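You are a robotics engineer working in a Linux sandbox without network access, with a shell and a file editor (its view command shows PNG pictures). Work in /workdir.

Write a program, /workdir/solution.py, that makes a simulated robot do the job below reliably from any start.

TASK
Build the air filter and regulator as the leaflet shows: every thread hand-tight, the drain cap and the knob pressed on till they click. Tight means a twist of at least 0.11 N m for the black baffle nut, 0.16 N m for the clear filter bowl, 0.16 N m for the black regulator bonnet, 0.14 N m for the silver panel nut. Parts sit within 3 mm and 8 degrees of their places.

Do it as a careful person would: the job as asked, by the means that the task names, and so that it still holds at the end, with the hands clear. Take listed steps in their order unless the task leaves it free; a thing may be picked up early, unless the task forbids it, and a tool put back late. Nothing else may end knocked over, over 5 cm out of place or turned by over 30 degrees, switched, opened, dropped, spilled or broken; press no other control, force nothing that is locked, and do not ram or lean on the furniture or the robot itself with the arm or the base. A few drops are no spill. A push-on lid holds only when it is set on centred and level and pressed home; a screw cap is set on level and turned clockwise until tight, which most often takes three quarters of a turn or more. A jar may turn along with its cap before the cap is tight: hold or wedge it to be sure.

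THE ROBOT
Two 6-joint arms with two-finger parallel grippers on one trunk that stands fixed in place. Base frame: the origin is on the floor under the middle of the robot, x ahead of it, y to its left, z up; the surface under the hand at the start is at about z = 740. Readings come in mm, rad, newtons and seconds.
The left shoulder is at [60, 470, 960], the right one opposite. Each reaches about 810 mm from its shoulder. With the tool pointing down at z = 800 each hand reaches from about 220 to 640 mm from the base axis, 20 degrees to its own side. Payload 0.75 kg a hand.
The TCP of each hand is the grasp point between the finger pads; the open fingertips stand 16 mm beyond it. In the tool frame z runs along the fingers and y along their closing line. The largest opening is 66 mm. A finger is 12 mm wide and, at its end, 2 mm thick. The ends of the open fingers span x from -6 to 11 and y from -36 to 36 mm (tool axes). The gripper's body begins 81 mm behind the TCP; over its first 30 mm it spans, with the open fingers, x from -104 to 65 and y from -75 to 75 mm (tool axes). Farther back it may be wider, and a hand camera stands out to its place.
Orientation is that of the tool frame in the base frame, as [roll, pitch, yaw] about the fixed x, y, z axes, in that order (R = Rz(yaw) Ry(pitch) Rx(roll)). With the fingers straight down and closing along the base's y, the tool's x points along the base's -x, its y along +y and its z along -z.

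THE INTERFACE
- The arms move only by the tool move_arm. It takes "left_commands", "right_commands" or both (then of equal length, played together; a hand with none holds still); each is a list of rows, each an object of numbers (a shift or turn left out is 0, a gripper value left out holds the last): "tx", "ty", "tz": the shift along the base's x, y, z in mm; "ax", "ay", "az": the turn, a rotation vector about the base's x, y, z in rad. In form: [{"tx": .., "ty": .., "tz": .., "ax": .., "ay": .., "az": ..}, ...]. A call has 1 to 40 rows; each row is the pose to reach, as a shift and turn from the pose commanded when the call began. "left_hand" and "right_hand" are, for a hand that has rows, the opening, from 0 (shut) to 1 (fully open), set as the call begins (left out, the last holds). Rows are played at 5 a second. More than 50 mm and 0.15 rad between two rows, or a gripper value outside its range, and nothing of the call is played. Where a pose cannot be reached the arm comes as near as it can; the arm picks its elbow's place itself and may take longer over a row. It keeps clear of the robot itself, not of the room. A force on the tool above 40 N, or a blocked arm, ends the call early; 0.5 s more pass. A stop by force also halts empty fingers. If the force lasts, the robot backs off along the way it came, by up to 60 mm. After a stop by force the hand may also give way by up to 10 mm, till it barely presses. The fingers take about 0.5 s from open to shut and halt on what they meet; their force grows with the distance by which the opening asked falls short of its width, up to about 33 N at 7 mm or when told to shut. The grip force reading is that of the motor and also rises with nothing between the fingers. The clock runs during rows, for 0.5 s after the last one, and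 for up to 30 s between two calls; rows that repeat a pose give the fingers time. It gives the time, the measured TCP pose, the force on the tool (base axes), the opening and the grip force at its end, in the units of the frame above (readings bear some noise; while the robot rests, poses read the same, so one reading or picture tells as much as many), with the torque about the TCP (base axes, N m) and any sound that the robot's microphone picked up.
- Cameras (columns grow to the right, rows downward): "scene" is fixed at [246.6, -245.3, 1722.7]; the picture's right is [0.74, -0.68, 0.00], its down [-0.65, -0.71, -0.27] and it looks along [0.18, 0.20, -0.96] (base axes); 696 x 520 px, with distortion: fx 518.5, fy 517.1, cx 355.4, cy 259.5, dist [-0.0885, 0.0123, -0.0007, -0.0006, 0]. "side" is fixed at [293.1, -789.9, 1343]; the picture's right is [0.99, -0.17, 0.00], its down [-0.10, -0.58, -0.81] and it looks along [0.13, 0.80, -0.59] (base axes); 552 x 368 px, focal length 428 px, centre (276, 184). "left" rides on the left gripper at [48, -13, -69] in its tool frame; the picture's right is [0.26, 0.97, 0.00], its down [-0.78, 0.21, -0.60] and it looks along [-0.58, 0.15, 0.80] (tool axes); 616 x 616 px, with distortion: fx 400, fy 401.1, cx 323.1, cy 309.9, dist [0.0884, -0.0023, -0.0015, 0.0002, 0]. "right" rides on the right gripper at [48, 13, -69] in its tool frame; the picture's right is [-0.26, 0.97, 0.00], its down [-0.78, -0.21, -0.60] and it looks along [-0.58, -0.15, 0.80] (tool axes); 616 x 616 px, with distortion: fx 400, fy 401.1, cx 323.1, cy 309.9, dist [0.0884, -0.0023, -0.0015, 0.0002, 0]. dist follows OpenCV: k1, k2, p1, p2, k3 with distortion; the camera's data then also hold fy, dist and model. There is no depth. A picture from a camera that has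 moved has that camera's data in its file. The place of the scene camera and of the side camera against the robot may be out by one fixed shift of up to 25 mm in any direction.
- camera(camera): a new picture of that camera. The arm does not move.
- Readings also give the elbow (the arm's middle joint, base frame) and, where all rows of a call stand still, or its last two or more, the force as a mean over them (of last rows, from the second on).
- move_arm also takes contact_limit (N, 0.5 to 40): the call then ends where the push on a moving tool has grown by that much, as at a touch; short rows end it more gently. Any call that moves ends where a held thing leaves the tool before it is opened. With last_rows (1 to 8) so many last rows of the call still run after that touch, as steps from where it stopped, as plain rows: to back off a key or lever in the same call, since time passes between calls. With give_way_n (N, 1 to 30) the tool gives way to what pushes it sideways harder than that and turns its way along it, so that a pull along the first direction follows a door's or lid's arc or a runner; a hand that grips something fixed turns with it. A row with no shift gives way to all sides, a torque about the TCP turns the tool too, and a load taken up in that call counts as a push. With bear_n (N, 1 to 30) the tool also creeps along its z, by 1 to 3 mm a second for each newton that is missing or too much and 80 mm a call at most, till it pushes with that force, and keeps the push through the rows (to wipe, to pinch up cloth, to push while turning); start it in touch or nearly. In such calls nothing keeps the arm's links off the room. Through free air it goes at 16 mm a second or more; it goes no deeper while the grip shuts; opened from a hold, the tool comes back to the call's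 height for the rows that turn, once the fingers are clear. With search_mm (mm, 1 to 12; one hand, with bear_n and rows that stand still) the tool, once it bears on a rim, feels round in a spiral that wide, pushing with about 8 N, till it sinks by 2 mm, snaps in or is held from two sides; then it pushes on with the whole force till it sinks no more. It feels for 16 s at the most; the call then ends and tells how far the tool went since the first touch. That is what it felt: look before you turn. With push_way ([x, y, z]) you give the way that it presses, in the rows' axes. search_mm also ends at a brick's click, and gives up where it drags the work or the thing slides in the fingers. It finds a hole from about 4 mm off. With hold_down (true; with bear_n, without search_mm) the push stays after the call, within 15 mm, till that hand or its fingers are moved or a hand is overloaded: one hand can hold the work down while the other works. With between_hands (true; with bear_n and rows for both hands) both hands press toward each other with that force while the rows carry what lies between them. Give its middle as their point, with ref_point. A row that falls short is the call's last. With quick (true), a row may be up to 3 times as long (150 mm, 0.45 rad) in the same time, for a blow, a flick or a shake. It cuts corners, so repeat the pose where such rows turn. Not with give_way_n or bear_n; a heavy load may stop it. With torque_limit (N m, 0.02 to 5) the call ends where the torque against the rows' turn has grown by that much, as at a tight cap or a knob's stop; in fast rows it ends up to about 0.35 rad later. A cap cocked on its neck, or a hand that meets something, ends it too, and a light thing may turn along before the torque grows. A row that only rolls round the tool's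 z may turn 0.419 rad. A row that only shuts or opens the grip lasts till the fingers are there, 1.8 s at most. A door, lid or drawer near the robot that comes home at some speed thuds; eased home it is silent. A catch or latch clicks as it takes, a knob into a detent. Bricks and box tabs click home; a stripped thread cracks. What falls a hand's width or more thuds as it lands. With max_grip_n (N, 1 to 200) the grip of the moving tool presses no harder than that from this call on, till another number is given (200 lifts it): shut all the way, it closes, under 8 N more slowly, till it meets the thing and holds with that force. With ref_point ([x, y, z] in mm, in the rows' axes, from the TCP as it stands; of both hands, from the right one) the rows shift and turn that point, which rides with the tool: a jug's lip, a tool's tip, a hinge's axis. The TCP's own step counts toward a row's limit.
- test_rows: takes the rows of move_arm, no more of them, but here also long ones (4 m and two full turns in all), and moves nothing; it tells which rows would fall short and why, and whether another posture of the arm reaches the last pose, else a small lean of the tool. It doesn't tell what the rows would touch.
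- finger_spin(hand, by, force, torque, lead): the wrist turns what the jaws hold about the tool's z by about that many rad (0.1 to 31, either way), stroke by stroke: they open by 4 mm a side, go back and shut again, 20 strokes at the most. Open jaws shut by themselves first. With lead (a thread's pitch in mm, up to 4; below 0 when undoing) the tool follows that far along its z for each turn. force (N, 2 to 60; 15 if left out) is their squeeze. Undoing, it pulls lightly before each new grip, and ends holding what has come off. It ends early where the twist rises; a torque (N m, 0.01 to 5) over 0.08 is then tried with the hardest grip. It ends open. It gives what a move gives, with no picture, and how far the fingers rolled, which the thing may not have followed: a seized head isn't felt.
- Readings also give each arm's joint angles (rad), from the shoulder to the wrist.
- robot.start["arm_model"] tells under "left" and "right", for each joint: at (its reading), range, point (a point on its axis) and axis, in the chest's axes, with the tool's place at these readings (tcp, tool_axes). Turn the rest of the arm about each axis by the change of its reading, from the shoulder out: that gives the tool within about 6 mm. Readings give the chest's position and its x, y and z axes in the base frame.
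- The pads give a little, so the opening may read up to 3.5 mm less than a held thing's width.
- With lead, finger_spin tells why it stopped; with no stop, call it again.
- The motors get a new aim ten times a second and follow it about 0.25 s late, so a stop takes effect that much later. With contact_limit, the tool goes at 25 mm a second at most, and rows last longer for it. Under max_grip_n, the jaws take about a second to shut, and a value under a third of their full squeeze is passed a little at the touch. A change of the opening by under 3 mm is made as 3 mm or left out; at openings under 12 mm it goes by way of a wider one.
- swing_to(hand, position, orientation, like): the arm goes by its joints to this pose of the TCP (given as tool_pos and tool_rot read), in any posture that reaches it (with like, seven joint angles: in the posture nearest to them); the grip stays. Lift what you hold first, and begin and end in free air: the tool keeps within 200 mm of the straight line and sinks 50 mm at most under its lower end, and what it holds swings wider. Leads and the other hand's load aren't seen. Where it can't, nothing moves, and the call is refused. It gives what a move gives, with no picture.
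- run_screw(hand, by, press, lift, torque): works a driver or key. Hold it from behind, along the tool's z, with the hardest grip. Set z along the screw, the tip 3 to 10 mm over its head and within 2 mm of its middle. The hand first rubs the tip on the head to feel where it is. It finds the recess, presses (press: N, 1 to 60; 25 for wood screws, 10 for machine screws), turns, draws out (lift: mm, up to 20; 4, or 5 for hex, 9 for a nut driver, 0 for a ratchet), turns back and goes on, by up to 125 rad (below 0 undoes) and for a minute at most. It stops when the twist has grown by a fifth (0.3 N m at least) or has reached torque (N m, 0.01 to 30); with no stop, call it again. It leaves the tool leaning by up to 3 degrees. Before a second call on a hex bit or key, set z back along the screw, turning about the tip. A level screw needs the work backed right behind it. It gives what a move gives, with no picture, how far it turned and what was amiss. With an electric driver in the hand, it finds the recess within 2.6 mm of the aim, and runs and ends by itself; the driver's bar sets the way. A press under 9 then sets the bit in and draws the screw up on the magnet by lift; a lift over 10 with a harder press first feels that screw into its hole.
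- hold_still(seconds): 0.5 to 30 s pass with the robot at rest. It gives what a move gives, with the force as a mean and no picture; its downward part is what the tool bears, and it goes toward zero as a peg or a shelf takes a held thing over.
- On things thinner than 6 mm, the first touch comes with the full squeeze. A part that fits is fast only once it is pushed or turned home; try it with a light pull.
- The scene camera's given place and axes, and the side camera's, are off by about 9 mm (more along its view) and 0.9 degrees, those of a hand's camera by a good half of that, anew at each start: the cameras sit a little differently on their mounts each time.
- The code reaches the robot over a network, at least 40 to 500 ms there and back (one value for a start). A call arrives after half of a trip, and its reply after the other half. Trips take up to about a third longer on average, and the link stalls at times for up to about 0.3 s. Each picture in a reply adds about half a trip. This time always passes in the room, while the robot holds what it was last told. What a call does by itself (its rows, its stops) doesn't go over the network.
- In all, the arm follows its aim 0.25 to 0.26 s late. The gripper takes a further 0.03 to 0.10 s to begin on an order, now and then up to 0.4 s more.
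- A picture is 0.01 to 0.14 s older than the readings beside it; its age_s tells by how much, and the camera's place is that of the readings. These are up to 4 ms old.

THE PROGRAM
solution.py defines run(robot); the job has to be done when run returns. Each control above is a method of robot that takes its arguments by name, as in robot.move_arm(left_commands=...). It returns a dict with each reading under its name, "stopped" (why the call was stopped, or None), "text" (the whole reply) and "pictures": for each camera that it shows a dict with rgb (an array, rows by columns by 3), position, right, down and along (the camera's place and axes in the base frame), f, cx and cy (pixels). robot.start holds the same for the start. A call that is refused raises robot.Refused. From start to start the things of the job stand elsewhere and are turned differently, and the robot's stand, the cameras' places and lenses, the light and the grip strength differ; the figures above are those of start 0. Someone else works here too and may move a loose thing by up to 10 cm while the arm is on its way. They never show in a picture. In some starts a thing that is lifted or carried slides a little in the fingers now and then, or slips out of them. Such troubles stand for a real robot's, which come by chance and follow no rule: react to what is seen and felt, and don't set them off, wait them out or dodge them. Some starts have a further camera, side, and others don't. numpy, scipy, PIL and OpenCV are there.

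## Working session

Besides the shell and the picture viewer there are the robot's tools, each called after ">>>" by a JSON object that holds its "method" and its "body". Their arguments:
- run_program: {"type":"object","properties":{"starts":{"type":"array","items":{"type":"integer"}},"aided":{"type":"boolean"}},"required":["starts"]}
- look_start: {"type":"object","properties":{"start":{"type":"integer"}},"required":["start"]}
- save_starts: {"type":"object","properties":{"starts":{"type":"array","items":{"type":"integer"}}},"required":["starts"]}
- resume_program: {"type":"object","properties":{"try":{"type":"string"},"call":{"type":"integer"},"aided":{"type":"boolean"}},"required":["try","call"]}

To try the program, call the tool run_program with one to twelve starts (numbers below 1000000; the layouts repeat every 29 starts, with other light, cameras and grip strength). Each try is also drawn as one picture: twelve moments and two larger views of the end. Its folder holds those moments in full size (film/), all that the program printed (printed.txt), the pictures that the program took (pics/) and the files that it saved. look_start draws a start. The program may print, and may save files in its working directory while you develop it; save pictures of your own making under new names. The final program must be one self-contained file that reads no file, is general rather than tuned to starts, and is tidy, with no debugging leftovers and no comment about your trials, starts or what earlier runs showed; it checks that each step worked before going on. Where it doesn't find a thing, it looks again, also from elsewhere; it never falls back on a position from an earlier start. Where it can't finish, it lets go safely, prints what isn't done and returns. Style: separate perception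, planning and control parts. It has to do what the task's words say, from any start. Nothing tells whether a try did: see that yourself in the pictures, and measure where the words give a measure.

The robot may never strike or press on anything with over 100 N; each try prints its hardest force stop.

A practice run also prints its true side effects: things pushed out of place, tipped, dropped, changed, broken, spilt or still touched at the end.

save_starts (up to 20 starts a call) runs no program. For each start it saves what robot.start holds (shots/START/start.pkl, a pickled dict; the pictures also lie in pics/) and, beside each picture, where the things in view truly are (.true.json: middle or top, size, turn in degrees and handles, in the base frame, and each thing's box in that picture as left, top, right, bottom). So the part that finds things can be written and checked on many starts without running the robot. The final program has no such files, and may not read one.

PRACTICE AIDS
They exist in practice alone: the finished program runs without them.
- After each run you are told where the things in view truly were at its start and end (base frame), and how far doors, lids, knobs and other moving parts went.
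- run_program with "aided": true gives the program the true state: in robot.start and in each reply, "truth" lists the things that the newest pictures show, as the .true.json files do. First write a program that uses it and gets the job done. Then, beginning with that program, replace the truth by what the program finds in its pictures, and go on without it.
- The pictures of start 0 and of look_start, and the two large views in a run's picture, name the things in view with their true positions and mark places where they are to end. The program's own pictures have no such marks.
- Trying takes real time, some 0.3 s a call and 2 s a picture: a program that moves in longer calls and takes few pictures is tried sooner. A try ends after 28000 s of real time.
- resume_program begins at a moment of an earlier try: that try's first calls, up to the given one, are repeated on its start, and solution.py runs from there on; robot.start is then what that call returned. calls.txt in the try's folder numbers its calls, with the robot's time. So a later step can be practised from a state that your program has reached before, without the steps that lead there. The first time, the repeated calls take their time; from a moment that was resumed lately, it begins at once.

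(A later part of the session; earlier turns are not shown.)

>>> {"method": "run_program", "body": {"starts": [0,3,6,20], "aided": true}}

```text
start 0: the program ran to its end; ended at 560 s after 226 calls; force stops 1, the hardest at 56 N; side effects: none; picture: runs/037_start0/film.png
truly, at the start (base frame, mm): red bowl seal middle [345.0, 70.0, 761.0], turned -90.0 degrees; white swirl vane middle [345.0, 150.0, 758.0], turned -90.0 degrees; bronze filter element middle [345.0, 225.0, 768.0], turned -90.0 degrees; black bowl guard middle [465.0, 225.0, 782.0], turned -90.0 degrees; small valve spring middle [379.0, -295.0, 763.0], turned -123.0 degrees; brass poppet middle [414.0, -179.0, 767.0], turned 104.0 degrees; white valve seat middle [345.0, -350.0, 763.0], turned -90.0 degrees; black diaphragm middle [285.0, -377.0, 755.0], turned -58.0 degrees; green main spring middle [308.0, -112.0, 768.0], turned 42.0 degrees; steel spring button middle [562.0, -354.0, 759.0], turned 127.0 degrees; black baffle nut middle [423.0, 87.0, 759.0], turned -124.0 degrees; clear filter bowl middle [540.0, 140.0, 800.0], turned -90.0 degrees; orange drain cap middle [430.0, 145.0, 759.0], turned -90.0 degrees; black regulator bonnet middle [499.0, -386.0, 778.0], turned -69.0 degrees; silver panel nut middle [631.0, -289.0, 745.0], turned -159.0 degrees; blue adjusting knob middle [587.0, -120.0, 767.0], turned -140.0 degrees
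truly, at the end (base frame, mm): red bowl seal middle [348.0, 65.0, 762.0], turned -89.0 degrees; white swirl vane middle [345.0, 150.0, 758.0], turned -90.0 degrees; bronze filter element middle [345.0, 225.0, 768.0], turned -90.0 degrees; black bowl guard middle [465.0, 225.0, 782.0], turned -90.0 degrees; small valve spring middle [491.0, -114.0, 815.0], turned -115.0 degrees; brass poppet middle [414.0, -179.0, 767.0], turned 104.0 degrees; white valve seat middle [345.0, -350.0, 763.0], turned -90.0 degrees; black diaphragm middle [285.0, -378.0, 755.0], turned -58.0 degrees; green main spring middle [308.0, -112.0, 768.0], turned 42.0 degrees; steel spring button middle [562.0, -354.0, 759.0], turned 127.0 degrees; black baffle nut middle [423.0, 87.0, 759.0], turned -124.0 degrees; clear filter bowl middle [540.0, 140.0, 800.0], turned -90.0 degrees; orange drain cap middle [430.0, 145.0, 759.0], turned -90.0 degrees; black regulator bonnet middle [504.0, -385.0, 778.0], turned 14.0 degrees; silver panel nut middle [631.0, -289.0, 745.0], turned -159.0 degrees; blue adjusting knob middle [587.0, -120.0, 767.0], turned -140.0 degrees
!! 116 move_arm stopped in row 16 (left hand): the force on the tool passed its limit at 56 N (the readings are from after the stop) (hand on the other arm) [reset]
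Setback, red bowl seal: stopped in row 16 (left hand): the force on the tool passed its limit at 56 N (the readings are from after the stop) (hand on the other arm); the commanded pose is now the measured one
Setback, red bowl seal: it is not where it was
Setback, red bowl seal: it is not where it was
Setback, red bowl seal: it is not where it was
Setback, red bowl seal: it is not where it was
Setback, red bowl seal: it is not where it was
Setback, red bowl seal: it is not where it was
Setback, red bowl seal: it is not where it was
Stopped: gave up on: red bowl seal
Not done: red bowl seal, brass poppet, white swirl vane, white valve seat, bronze filter element, black diaphragm, black baffle nut, green main spring, steel spring button, black regulator bonnet, clear filter bowl, silver panel nut, black bowl guard, blue adjusting knob, orange drain cap
calls 226 real 546 cpu 123 MB 298

start 3: the program ran to its end; ended at 388 s after 153 calls; force stops 0; side effects: fr seal is still touched; fr body is still touched; picture: runs/037_start3/film.png
truly, at the start (base frame, mm): red bowl seal middle [345.0, 20.0, 761.0], turned -90.0 degrees; white swirl vane middle [345.0, 100.0, 758.0], turned -90.0 degrees; bronze filter element middle [345.0, 175.0, 768.0], turned -90.0 degrees; black bowl guard middle [465.0, 175.0, 782.0], turned -90.0 degrees; small valve spring middle [317.0, -275.0, 763.0], turned -166.0 degrees; brass poppet middle [376.0, -194.0, 767.0], turned 30.0 degrees; white valve seat middle [345.0, -400.0, 763.0], turned -90.0 degrees; black diaphragm middle [440.0, -250.0, 759.0], turned -90.0 degrees; green main spring middle [430.0, -325.0, 768.0], turned -90.0 degrees; steel spring button middle [425.0, -400.0, 759.0], turned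 -90.0 degrees; black baffle nut middle [281.0, -106.0, 754.0], turned -33.0 degrees; clear filter bowl middle [540.0, 90.0, 800.0], turned -90.0 degrees; orange drain cap middle [430.0, 95.0, 759.0], turned -90.0 degrees; black regulator bonnet middle [495.0, -457.0, 767.0], turned -20.0 degrees; silver panel nut middle [610.0, -184.0, 752.0], turned 151.0 degrees; blue adjusting knob middle [591.0, -282.0, 767.0], turned -114.0 degrees
truly, at the end (base frame, mm): red bowl seal middle [500.0, -79.0, 821.0], turned -61.0 degrees; white swirl vane middle [345.0, 100.0, 758.0], turned -90.0 degrees; bronze filter element middle [345.0, 175.0, 768.0], turned -90.0 degrees; black bowl guard middle [465.0, 175.0, 782.0], turned -90.0 degrees; small valve spring middle [490.0, -162.0, 815.0], turned -178.0 degrees; brass poppet middle [376.0, -194.0, 767.0], turned 30.0 degrees; white valve seat middle [345.0, -400.0, 763.0], turned -90.0 degrees; black diaphragm middle [440.0, -250.0, 759.0], turned -90.0 degrees; green main spring middle [430.0, -325.0, 768.0], turned -90.0 degrees; steel spring button middle [425.0, -400.0, 759.0], turned -90.0 degrees; black baffle nut middle [281.0, -106.0, 754.0], turned -32.0 degrees; clear filter bowl middle [540.0, 90.0, 800.0], turned -90.0 degrees; orange drain cap middle [430.0, 95.0, 759.0], turned -90.0 degrees; black regulator bonnet middle [491.0, -456.0, 767.0], turned -22.0 degrees; silver panel nut middle [610.0, -184.0, 752.0], turned 151.0 degrees; blue adjusting knob middle [591.0, -282.0, 767.0], turned -114.0 degrees
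!! 129 move_arm right hand out of reach, approached as far as the arm can: row 4 (row 4: the arm would meet the other arm; short by 8.0 mm and 0.017 rad)
Setback, red bowl seal: the arm fell short
!! 132 move_arm left hand out of reach, approached as far as the arm can: row 1 (row 1: the arm would meet the other arm; short by 7.0 mm and 0.017 rad)
Setback, red bowl seal: the arm fell short
!! 135 move_arm left hand out of reach, approached as far as the arm can: row 1 (row 1: the arm would meet the other arm; short by 9.0 mm and 0.017 rad)
Setback, red bowl seal: the arm fell short
!! 138 move_arm left hand out of reach, approached as far as the arm can: row 1 (row 1: the arm would meet the other arm; short by 10.0 mm and 0.017 rad)
Setback, red bowl seal: the arm fell short
!! 141 move_arm left hand out of reach, approached as far as the arm can: row 1 (row 1: the arm would meet the other arm; short by 9.0 mm and 0.017 rad)
Setback, red bowl seal: the arm fell short
!! 144 move_arm left hand out of reach, approached as far as the arm can: row 1 (row 1: the arm would meet the other arm; short by 9.0 mm and 0.017 rad)
Setback, red bowl seal: the arm fell short
!! 147 move_arm left hand out of reach, approached as far as the arm can: row 1 (row 1: the arm would meet the other arm; short by 9.0 mm and 0.017 rad)
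Setback, red bowl seal: the arm fell short
!! 150 move_arm left hand out of reach, approached as far as the arm can: row 1 (row 1: the arm would meet the other arm; short by 9.0 mm and 0.017 rad)
Setback, red bowl seal: the arm fell short
Stopped: gave up on: red bowl seal
!! 153 move_arm left hand out of reach, approached as far as the arm can: row 1 (row 1: the arm would meet the other arm; short by 9.0 mm and 0.017 rad)
Stopped: the arm fell short
Not done: red bowl seal, brass poppet, white swirl vane, white valve seat, bronze filter element, black diaphragm, black baffle nut, green main spring, steel spring button, black regulator bonnet, clear filter bowl, silver panel nut, black bowl guard, blue adjusting knob, orange drain cap
calls 153 real 541 cpu 142 MB 301

start 6: the program ran to its end; ended at 2675 s after 1355 calls; force stops 0; side effects: none; picture: runs/037_start6/film.png
truly, at the start (base frame, mm): red bowl seal middle [395.0, 170.0, 761.0], turned -90.0 degrees; white swirl vane middle [395.0, 250.0, 758.0], turned -90.0 degrees; bronze filter element middle [395.0, 325.0, 768.0], turned -90.0 degrees; black bowl guard middle [515.0, 325.0, 782.0], turned -90.0 degrees; small valve spring middle [446.0, -103.0, 763.0], turned 146.0 degrees; brass poppet middle [316.0, -128.0, 748.0], turned -99.0 degrees; white valve seat middle [395.0, -250.0, 763.0], turned -90.0 degrees; black diaphragm middle [346.0, 48.0, 759.0], turned 83.0 degrees; green main spring middle [349.0, -243.0, 768.0], turned 116.0 degrees; steel spring button middle [498.0, -256.0, 759.0], turned 150.0 degrees; black baffle nut middle [601.0, 330.0, 759.0], turned -146.0 degrees; clear filter bowl middle [590.0, 240.0, 800.0], turned -90.0 degrees; orange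 drain cap middle [480.0, 245.0, 759.0], turned -90.0 degrees; black regulator bonnet middle [612.0, -260.0, 778.0], turned 34.0 degrees; silver panel nut middle [684.0, -108.0, 745.0], turned -66.0 degrees; blue adjusting knob middle [572.0, -170.0, 767.0], turned -12.0 degrees
truly, at the end (base frame, mm): red bowl seal middle [543.0, 84.0, 804.0], turned -145.0 degrees; white swirl vane middle [544.0, 84.0, 822.0], turned -130.0 degrees; bronze filter element middle [544.0, 83.0, 844.0], turned -76.0 degrees; black bowl guard middle [516.0, 324.0, 782.0], turned -90.0 degrees; brass poppet middle [542.0, -13.0, 832.0], turned 21.0 degrees; white valve seat middle [542.0, -13.0, 827.0], turned -172.0 degrees; black diaphragm middle [541.0, -12.0, 846.0], turned 81.0 degrees; green main spring middle [542.0, -12.0, 859.0], turned -177.0 degrees; steel spring button middle [541.0, -12.0, 876.0], turned -157.0 degrees; black baffle nut middle [544.0, 84.0, 867.0], turned -121.0 degrees; clear filter bowl middle [591.0, 239.0, 800.0], turned -90.0 degrees; orange drain cap middle [481.0, 244.0, 759.0], turned -90.0 degrees; black regulator bonnet middle [405.0, -19.0, 778.0], turned 3.0 degrees; silver panel nut middle [684.0, -108.0, 745.0], turned -66.0 degrees; blue adjusting knob middle [572.0, -171.0, 767.0], turned -12.0 degrees
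Setback, small valve spring: it does not go on
!! 622 move_arm stopped in row 5 (left hand): the held thing left the tool [reset]
Setback, black baffle nut: stopped in row 5 (left hand): the held thing left the tool; the commanded pose is now the measured one
Setback, black regulator bonnet: it is nowhere to be seen
Setback, black regulator bonnet: it is nowhere to be seen
Setback, black regulator bonnet: it is nowhere to be seen
Setback, black regulator bonnet: it is nowhere to be seen
Setback, black regulator bonnet: it is nowhere to be seen
Setback, black regulator bonnet: it is nowhere to be seen
Setback, black regulator bonnet: it is nowhere to be seen
Setback, black regulator bonnet: it is nowhere to be seen
Stopped: gave up on: black regulator bonnet
Not done: small valve spring, brass poppet, white valve seat, black diaphragm, green main spring, steel spring button, black regulator bonnet, clear filter bowl, silver panel nut, black bowl guard, blue adjusting knob, orange drain cap
calls 1355 real 3748 cpu 301 MB 343

start 20: the program ran to its end; ended at 839 s after 324 calls; force stops 0; side effects: none; picture: runs/037_start20/film.png
truly, at the start (base frame, mm): red bowl seal middle [345.0, 70.0, 761.0], turned -90.0 degrees; white swirl vane middle [345.0, 150.0, 758.0], turned -90.0 degrees; bronze filter element middle [345.0, 225.0, 768.0], turned -90.0 degrees; black bowl guard middle [465.0, 225.0, 782.0], turned -90.0 degrees; small valve spring middle [387.0, -226.0, 763.0], turned 8.0 degrees; brass poppet middle [362.0, -222.0, 760.0], turned 48.0 degrees; white valve seat middle [345.0, -350.0, 763.0], turned -90.0 degrees; black diaphragm middle [582.0, 31.0, 759.0], turned 91.0 degrees; green main spring middle [607.0, -47.0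, 756.0], turned -178.0 degrees; steel spring button middle [283.0, -394.0, 747.0], turned -40.0 degrees; black baffle nut middle [321.0, -106.0, 759.0], turned 64.0 degrees; clear filter bowl middle [540.0, 140.0, 800.0], turned -90.0 degrees; orange drain cap middle [430.0, 145.0, 759.0], turned -90.0 degrees; black regulator bonnet middle [423.0, -308.0, 778.0], turned 46.0 degrees; silver panel nut middle [626.0, -327.0, 745.0], turned -163.0 degrees; blue adjusting knob middle [587.0, -193.0, 767.0], turned 151.0 degrees
truly, at the end (base frame, mm): red bowl seal middle [486.0, -16.0, 813.0], turned -99.0 degrees; white swirl vane middle [345.0, 150.0, 758.0], turned -90.0 degrees; bronze filter element middle [345.0, 225.0, 768.0], turned -90.0 degrees; black bowl guard middle [465.0, 225.0, 782.0], turned -90.0 degrees; small valve spring middle [489.0, -113.0, 815.0], turned 77.0 degrees; brass poppet middle [362.0, -222.0, 760.0], turned 48.0 degrees; white valve seat middle [345.0, -350.0, 763.0], turned -90.0 degrees; black diaphragm middle [582.0, 31.0, 759.0], turned 91.0 degrees; green main spring middle [607.0, -47.0, 756.0], turned -178.0 degrees; steel spring button middle [283.0, -394.0, 747.0], turned -40.0 degrees; black baffle nut middle [321.0, -106.0, 759.0], turned 64.0 degrees; clear filter bowl middle [540.0, 140.0, 800.0], turned -90.0 degrees; orange drain cap middle [430.0, 145.0, 759.0], turned -90.0 degrees; black regulator bonnet middle [423.0, -308.0, 778.0], turned 46.0 degrees; silver panel nut middle [626.0, -327.0, 745.0], turned -163.0 degrees; blue adjusting knob middle [587.0, -193.0, 767.0], turned 151.0 degrees
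!! 122 move_arm heard: thud | stopped in row 14 (right hand): the held thing left the tool [reset]
Setback, red bowl seal: stopped in row 14 (right hand): the held thing left the tool; the commanded pose is now the measured one
Setback, red bowl seal: it did not go home
Setback, red bowl seal: it did not go home
Setback, red bowl seal: it did not go home
Setback, red bowl seal: it did not go home
Setback, red bowl seal: it did not go home
Setback, red bowl seal: it did not go home
Setback, red bowl seal: it did not go home
Stopped: gave up on: red bowl seal
Not done: red bowl seal, brass poppet, white swirl vane, white valve seat, bronze filter element, black diaphragm, black baffle nut, green main spring, steel spring button, black regulator bonnet, clear filter bowl, silver panel nut, black bowl guard, blue adjusting knob, orange drain cap
calls 324 real 925 cpu 167 MB 301
```

```bash
cd /workdir; ls runs/037_start0/pics | head -6; ls runs/037_start0/pics | wc -l; grep -v miss runs/037_start0/trace.txt | cut -c1-170 | head -42; echo; grep -v miss runs/037_start20/trace.txt | cut -c1-170 | sed -n '1,48p'
```

```text
000_left.json
000_left.png
000_right.json
000_right.png
000_scene.json
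000_scene.png
150
30 found 
30 CHECK 0
32 found small valve spring 0.45 e6
32 carry small valve spring True 1.8 right h18/w12/r14 t5 s40 c0 [-110.7 -181.5   -2.2   -0.1    0. ]
41 pick right h18/w12/r14 t5 s20 c0 12.6
43 held 1 [-1.2  0.1  1.5  0.8 -7.7 -0.1]
47 held 1 [ -0.2   0.    1.    1.7 -10.5  -0.1]
63 at [ 1.   1.2 66.9 -0.1 -0.2] None
66 down 57.2 [ 2.7  1.8 62.3 -0.2 -0.1] [19.9, 16.3, -0.9]
69 held 1 [ -0.2   0.    1.3   2.2 -10.   -0.1]
85 at [ 1.5  1.2 66.3 -0.4 -0.2] None
88 down 57.2 [ 0.3  2.  59.7  0.  -0.4] [1.7, 1.5, 3.5]
91 down 54.2 [ 1.2 -0.  57.2 -1.  -0.6] [9.4, 7.7, -3.9]
92 down 51.2 [ 1.   0.6 53.3 -0.  -0.3] [-14.1, -11.3, 0.0]
96 on 2 True [-0.  -0.1 50.   0.3 -0.2] TRUE [-5.0, -3.0, 50.0] y-114 t0
96 CHECK on0
96 CHECK 1
99 found red bowl seal 0.63 e5
99 carry red bowl seal True 6.1 right h4/w3/r10 t50 s10 c0 [-144.6   86.7    4.2    0.1   -0.1]
112 pick right h4/w3/r10 t50 s20 c0 2.4
114 held 1 [ 0.7 -0.2  0.6  2.7  1.6 -3.1]
116 ## !! 116 move_arm stopped in row 16 (left hand): the force on the tool passed its limit at 56 N (the readings are from after the stop) (hand on the other arm) [reset
116 ## Setback, red bowl seal: stopped in row 16 (left hand): the force on the tool passed its limit at 56 N (the readings are from after the stop) (hand on the other arm
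133 on 2 True [-0.1  0.  50.  -0.   0.1] TRUE [-4.0, -4.0, 50.0] y-115 t0
136 found red bowl seal 0.31 e6
136 carry red bowl seal True 5.8 right h4/w3/r10 t50 s90 c0 [-143.2   84.6    5.1   -0.    -0.1]
140 ## Setback, red bowl seal: it is not where it was
147 on 2 True [-0.   0.1 50.1  0.1 -0.1] TRUE [-4.0, -3.0, 50.0] y-115 t0
150 found red bowl seal 0.30 e5
150 carry red bowl seal True 5.7 right h4/w3/r10 t50 s90 c0 [-143.5   84.4    5.2   -0.    -0.1]
154 ## Setback, red bowl seal: it is not where it was
161 on 2 True [ 0.1  0.2 49.9 -0.1  0.1] TRUE [-4.0, -2.0, 50.0] y-115 t0
164 found red bowl seal 0.30 e5
164 carry red bowl seal True 5.8 right h4/w3/r10 t50 s90 c0 [-143.6   84.4    5.1   -0.    -0.1]
168 ## Setback, red bowl seal: it is not where it was
175 on 2 True [ 0.   0.  50.   0.  -0.1] TRUE [-4.0, -2.0, 50.0] y-115 t0
178 found red bowl seal 0.32 e5
178 carry red bowl seal True 5.7 right h4/w3/r10 t50 s90 c0 [-143.7   84.3    5.2   -0.    -0.1]
182 ## Setback, red bowl seal: it is not where it was
189 on 2 True [ 0.   0.1 50.1 -0.  -0.2] TRUE [-4.0, -2.0, 50.0] y-115 t0
192 found red bowl seal 0.30 e5
192 carry red bowl seal True 5.8 right h4/w3/r10 t50 s10 c0 [-143.6   84.3    5.1    0.    -0.1]

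61 found brass poppet 0.17 e3
61 CHECK 0
64 found small valve spring 0.32 e3
64 carry small valve spring True 2.0 right h18/w12/r14 t5 s40 c0 [-102.9 -112.9   -2.1   -0.    -0.1]
73 pick right h18/w12/r14 t5 s330 c0 12.5
75 held 1 [-0.4 -0.1  0.3  1.  -0.1 -0.1]
79 held 1 [ 0.6  0.   1.   0.8 -4.2 -0.1]
92 at [ 0.4  0.2 64.9  0.1 -0.1] None
95 down 57.2 [ 0.1 -0.7 57.3  0.7  0.8] [3.4, 3.0, 3.7]
98 down 54.2 [ 0.1 -0.2 54.5  1.   1. ] [17.2, 13.4, -2.2]
99 down 51.2 [ 0.1 -0.1 51.6  0.3  0.1] [16.0, 13.0, -2.3]
103 on 2 True [-0.2  0.  49.7  0.6 -0.7] TRUE [-1.0, -3.0, 50.0] y77 t0
103 CHECK on0
103 CHECK 1
106 found red bowl seal 0.48 e2
106 carry red bowl seal True 6.0 right h4/w3/r10 t50 s10 c0 [-145.    86.7    4.4    0.    -0. ]
119 pick right h4/w3/r10 t50 s10 c0 1.7
121 held 1 [ 0.3 -0.3  0.4  0.7  1.1 -0.8]
122 ## !! 122 move_arm heard: thud | stopped in row 14 (right hand): the held thing left the tool [reset]
122 ## Setback, red bowl seal: stopped in row 14 (right hand): the held thing left the tool; the commanded pose is now the measured one
133 on 2 True [-0.3 -0.1 50.4  0.2  0.1] TRUE [-1.0, -3.0, 50.0] y77 t0
139 on 1 True [-0.3 -0.4 47.4 -4.7  4.4] TRUE [-10.0, 4.0, 57.0] y-95 t22
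139 CHECK on1
150 push [-0.   0.4  1.7] [-2.8, -2.2, 2.9]
151 push [-0.8 -0.5 -3.5] [0.7, 1.6, 3.0]
152 push [-1.3 -0.9 -5. ] [0.6, 0.3, 5.3]
156 pressed right h5/w46/r0 t25 s50 c0 0 [ 0.  -0.  48.2 -0.   0. ] TRUE [-8.0, 2.0, 57.0] y-94 t22
156 ## Setback, red bowl seal: it did not go home
163 on 2 True [-0.2  0.1 50.2  0.2  0.1] TRUE [-1.0, -3.0, 50.0] y77 t0
169 on 1 True [-1.  -0.1 52.  -5.2  7.5] TRUE [-8.0, 2.0, 57.0] y-94 t22
177 push [-0.7 -1.1 -0.9] [-2.0, -0.7, 4.2]
178 push [-1.2 -1.7 -4.8] [-4.0, -3.7, 4.7]
179 push [-1.1 -1.6 -4.8] [-6.0, -6.1, 8.8]
183 pressed right h5/w46/r0 t25 s50 c0 0 [ 0.  -0.  48.2 -0.   0. ] TRUE [-3.0, -1.0, 56.0] y-95 t22
183 ## Setback, red bowl seal: it did not go home
190 on 2 True [-0.2  0.1 50.1  0.2 -0.1] TRUE [-1.0, -3.0, 50.0] y77 t0
196 on 1 True [-0.5  0.  53.1  1.   1.8] TRUE [-3.0, -1.0, 56.0] y-95 t22
204 push [ 0.2 -0.3  0.3] [3.2, 3.4, 3.7]
205 push [-0.  -2.  -4.3] [-1.8, -2.3, 4.2]
206 push [-0.  -2.1 -4.3] [-2.2, -2.7, 7.8]
210 pressed right h5/w46/r0 t25 s50 c0 0 [ 0.  -0.  48.2 -0.   0. ] TRUE [-4.0, -1.0, 56.0] y-93 t21
210 ## Setback, red bowl seal: it did not go home
217 on 2 True [ 0.2 -0.2 49.8  0.   0.6] TRUE [-2.0, -3.0, 50.0] y77 t0
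223 on 2 True [-1.   0.8 51.6 -2.4  7.1] TRUE [-4.0, -1.0, 56.0] y-93 t21
232 push [-0.1  0.1  1.5] [2.7, 3.3, 3.6]
233 push [-0.   0.1  1. ] [1.2, -0.4, 7.0]
234 push [-0.  -0.3  0.3] [-1.0, -0.8, 9.8]
238 pressed right h5/w46/r0 t25 s50 c0 0 [ 0.  -0.  48.2 -0.   0. ] TRUE [-4.0, -1.0, 56.0] y-94 t20
```

```bash
cd /workdir && ls -la . src dev && wc -l src/*.py
```

```text
.:
total 172
drwxr-xr-x  9 agent agent   4096 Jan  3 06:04 .
drwxr-xr-x 22 root  root    4096 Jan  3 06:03 ..
drwxr-xr-x  2 agent agent   4096 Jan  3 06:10 dev
-rw-r--r--  1 agent agent   1692 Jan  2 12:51 geo.py
-rw-r--r--  1 agent agent   3792 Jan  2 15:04 lib.py
-rw-r--r--  1 agent agent     81 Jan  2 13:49 mk.sh
drwxr-xr-x  2 agent agent   4096 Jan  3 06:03 pics
drwxr-xr-x 59 agent agent   4096 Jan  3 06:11 runs
-rw-r--r--  1 agent agent    874 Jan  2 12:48 sheet.py
drwxr-xr-x 42 agent agent   4096 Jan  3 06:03 shots
-rw-r--r--  1 agent agent 112769 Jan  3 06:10 solution.py
drwxr-xr-x  2 agent agent   4096 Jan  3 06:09 src
drwxr-xr-x  3 agent agent   4096 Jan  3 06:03 start0
drwxr-xr-x  2 agent agent   4096 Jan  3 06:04 v

dev:
total 384
drwxr-xr-x 2 agent agent  4096 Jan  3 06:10 .
drwxr-xr-x 9 agent agent  4096 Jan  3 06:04 ..
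-rw-r--r-- 1 agent agent 70730 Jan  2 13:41 D.pkl
-rw-r--r-- 1 agent agent  2346 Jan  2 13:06 ba.py
-rw-r--r-- 1 agent agent  3347 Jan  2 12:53 base.py
-rw-r--r-- 1 agent agent 11332 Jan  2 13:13 bear.pkl
-rw-r--r-- 1 agent agent   437 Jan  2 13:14 cal0.pkl
-rw-r--r-- 1 agent agent   437 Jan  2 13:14 cal1.pkl
-rw-r--r-- 1 agent agent   432 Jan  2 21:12 cl.py
-rw-r--r-- 1 agent agent  1493 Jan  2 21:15 col.py
-rw-r--r-- 1 agent agent   618 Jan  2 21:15 col2.py
-rw-r--r-- 1 agent agent   983 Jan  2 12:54 e1.py
-rw-r--r-- 1 agent agent  1019 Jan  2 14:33 e10.py
-rw-r--r-- 1 agent agent   941 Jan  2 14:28 e11.py
-rw-r--r-- 1 agent agent  1095 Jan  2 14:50 e12.py
-rw-r--r-- 1 agent agent   312 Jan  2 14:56 e13.py
-rw-r--r-- 1 agent agent   913 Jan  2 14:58 e14.py
-rw-r--r-- 1 agent agent  1079 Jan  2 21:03 e15.py
-rw-r--r-- 1 agent agent   916 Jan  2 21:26 e16.py
-rw-r--r-- 1 agent agent   587 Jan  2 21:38 e17.py
-rw-r--r-- 1 agent agent  1890 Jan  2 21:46 e18.py
-rw-r--r-- 1 agent agent  1198 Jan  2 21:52 e19.py
-rw-r--r-- 1 agent agent  1627 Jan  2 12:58 e2.py
-rw-r--r-- 1 agent agent   566 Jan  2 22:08 e20.py
-rw-r--r-- 1 agent agent   258 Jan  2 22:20 e21.py
-rw-r--r-- 1 agent agent  1077 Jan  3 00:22 e22.py
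-rw-r--r-- 1 agent agent  1547 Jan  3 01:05 e23.py
-rw-r--r-- 1 agent agent   996 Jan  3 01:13 e24.py
-rw-r--r-- 1 agent agent   732 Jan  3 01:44 e25.py
-rw-r--r-- 1 agent agent  1424 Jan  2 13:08 e3.py
-rw-r--r-- 1 agent agent  1252 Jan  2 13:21 e4.py
-rw-r--r-- 1 agent agent  1330 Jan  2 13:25 e5.py
-rw-r--r-- 1 agent agent  1546 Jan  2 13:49 e6.py
-rw-r--r-- 1 agent agent   464 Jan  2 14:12 e7.py
-rw-r--r-- 1 agent agent   910 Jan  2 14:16 e8.py
-rw-r--r-- 1 agent agent   907 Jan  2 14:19 e9.py
-rw-r--r-- 1 agent agent   150 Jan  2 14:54 ed.py
-rw-r--r-- 1 agent agent  8481 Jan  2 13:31 eng.py
-rw-r--r-- 1 agent agent  1397 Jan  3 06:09 fake.py
-rw-r--r-- 1 agent agent   944 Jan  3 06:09 fake2.py
-rw-r--r-- 1 agent agent  1666 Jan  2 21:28 find.py
-rw-r--r-- 1 agent agent  7312 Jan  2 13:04 fing.pkl
-rw-r--r-- 1 agent agent   952 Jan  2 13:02 fing.py
-rw-r--r-- 1 agent agent  3807 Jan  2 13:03 fing2.py
-rw-r--r-- 1 agent agent  3728 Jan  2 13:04 fing3.py
-rw-r--r-- 1 agent agent 10471 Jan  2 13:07 fix.pkl
-rw-r--r-- 1 agent agent  2127 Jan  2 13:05 fix0.py
-rw-r--r-- 1 agent agent   788 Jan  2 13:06 fix1.py
-rw-r--r-- 1 agent agent   584 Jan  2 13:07 fix2.py
-rw-r--r-- 1 agent agent  1555 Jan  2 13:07 fix3.py
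-rw-r--r-- 1 agent agent  2879 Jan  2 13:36 fix4.py
-rw-r--r-- 1 agent agent   941 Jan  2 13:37 fixG.pkl
-rw-r--r-- 1 agent agent    36 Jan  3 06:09 full.py
-rw-r--r-- 1 agent agent   809 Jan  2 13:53 grip1.py
-rw-r--r-- 1 agent agent   756 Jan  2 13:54 grip2.py
-rw-r--r-- 1 agent agent     0 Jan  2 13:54 grip_boxes.py
-rw-r--r-- 1 agent agent  1434 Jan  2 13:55 lag1.py
-rw-r--r-- 1 agent agent  2256 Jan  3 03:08 lag2.py
-rw-r--r-- 1 agent agent  1322 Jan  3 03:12 lag3.py
-rw-r--r-- 1 agent agent  2555 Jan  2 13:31 old_head.py
-rw-r--r-- 1 agent agent  2159 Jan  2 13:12 parts0.py
-rw-r--r-- 1 agent agent  4318 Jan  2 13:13 parts1.py
-rw-r--r-- 1 agent agent  1452 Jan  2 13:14 parts2.py
-rw-r--r-- 1 agent agent  1239 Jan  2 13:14 parts3.py
-rw-r--r-- 1 agent agent   779 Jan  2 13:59 plan1.py
-rw-r--r-- 1 agent agent   974 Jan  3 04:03 plan2.py
-rw-r--r-- 1 agent agent  1816 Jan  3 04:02 plan3.py
-rw-r--r-- 1 agent agent   897 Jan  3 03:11 press1.py
-rw-r--r-- 1 agent agent  6557 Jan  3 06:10 rec.py
-rw-r--r-- 1 agent agent  1162 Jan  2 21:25 show.py
-rw-r--r-- 1 agent agent  2046 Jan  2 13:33 tune.py

src:
total 136
drwxr-xr-x 2 agent agent  4096 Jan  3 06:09 .
drwxr-xr-x 9 agent agent  4096 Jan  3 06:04 ..
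-rw-r--r-- 1 agent agent  3202 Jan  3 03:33 00_head.py
-rw-r--r-- 1 agent agent  2978 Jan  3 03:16 10_robot.py
-rw-r--r-- 1 agent agent 10284 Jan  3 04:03 20_shapes.py
-rw-r--r-- 1 agent agent 10325 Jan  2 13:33 25_picture.py
-rw-r--r-- 1 agent agent  6910 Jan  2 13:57 30_belief.py
-rw-r--r-- 1 agent agent  8576 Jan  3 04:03 35_catalog.py
-rw-r--r-- 1 agent agent  6185 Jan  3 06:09 40_scene.py
-rw-r--r-- 1 agent agent 14403 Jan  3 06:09 45_finding.py
-rw-r--r-- 1 agent agent 14982 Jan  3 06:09 50_planning.py
-rw-r--r-- 1 agent agent  6675 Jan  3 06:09 60_control.py
-rw-r--r-- 1 agent agent  4236 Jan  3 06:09 65_search.py
-rw-r--r-- 1 agent agent 11819 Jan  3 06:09 70_handling.py
-rw-r--r-- 1 agent agent  5601 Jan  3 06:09 80_job.py
   102 src/00_head.py
    67 src/10_robot.py
   213 src/20_shapes.py
   196 src/25_picture.py
   154 src/30_belief.py
   137 src/35_catalog.py
   127 src/40_scene.py
   273 src/45_finding.py
   300 src/50_planning.py
   130 src/60_control.py
    84 src/65_search.py
   240 src/70_handling.py
   144 src/80_job.py
  2167 total
```

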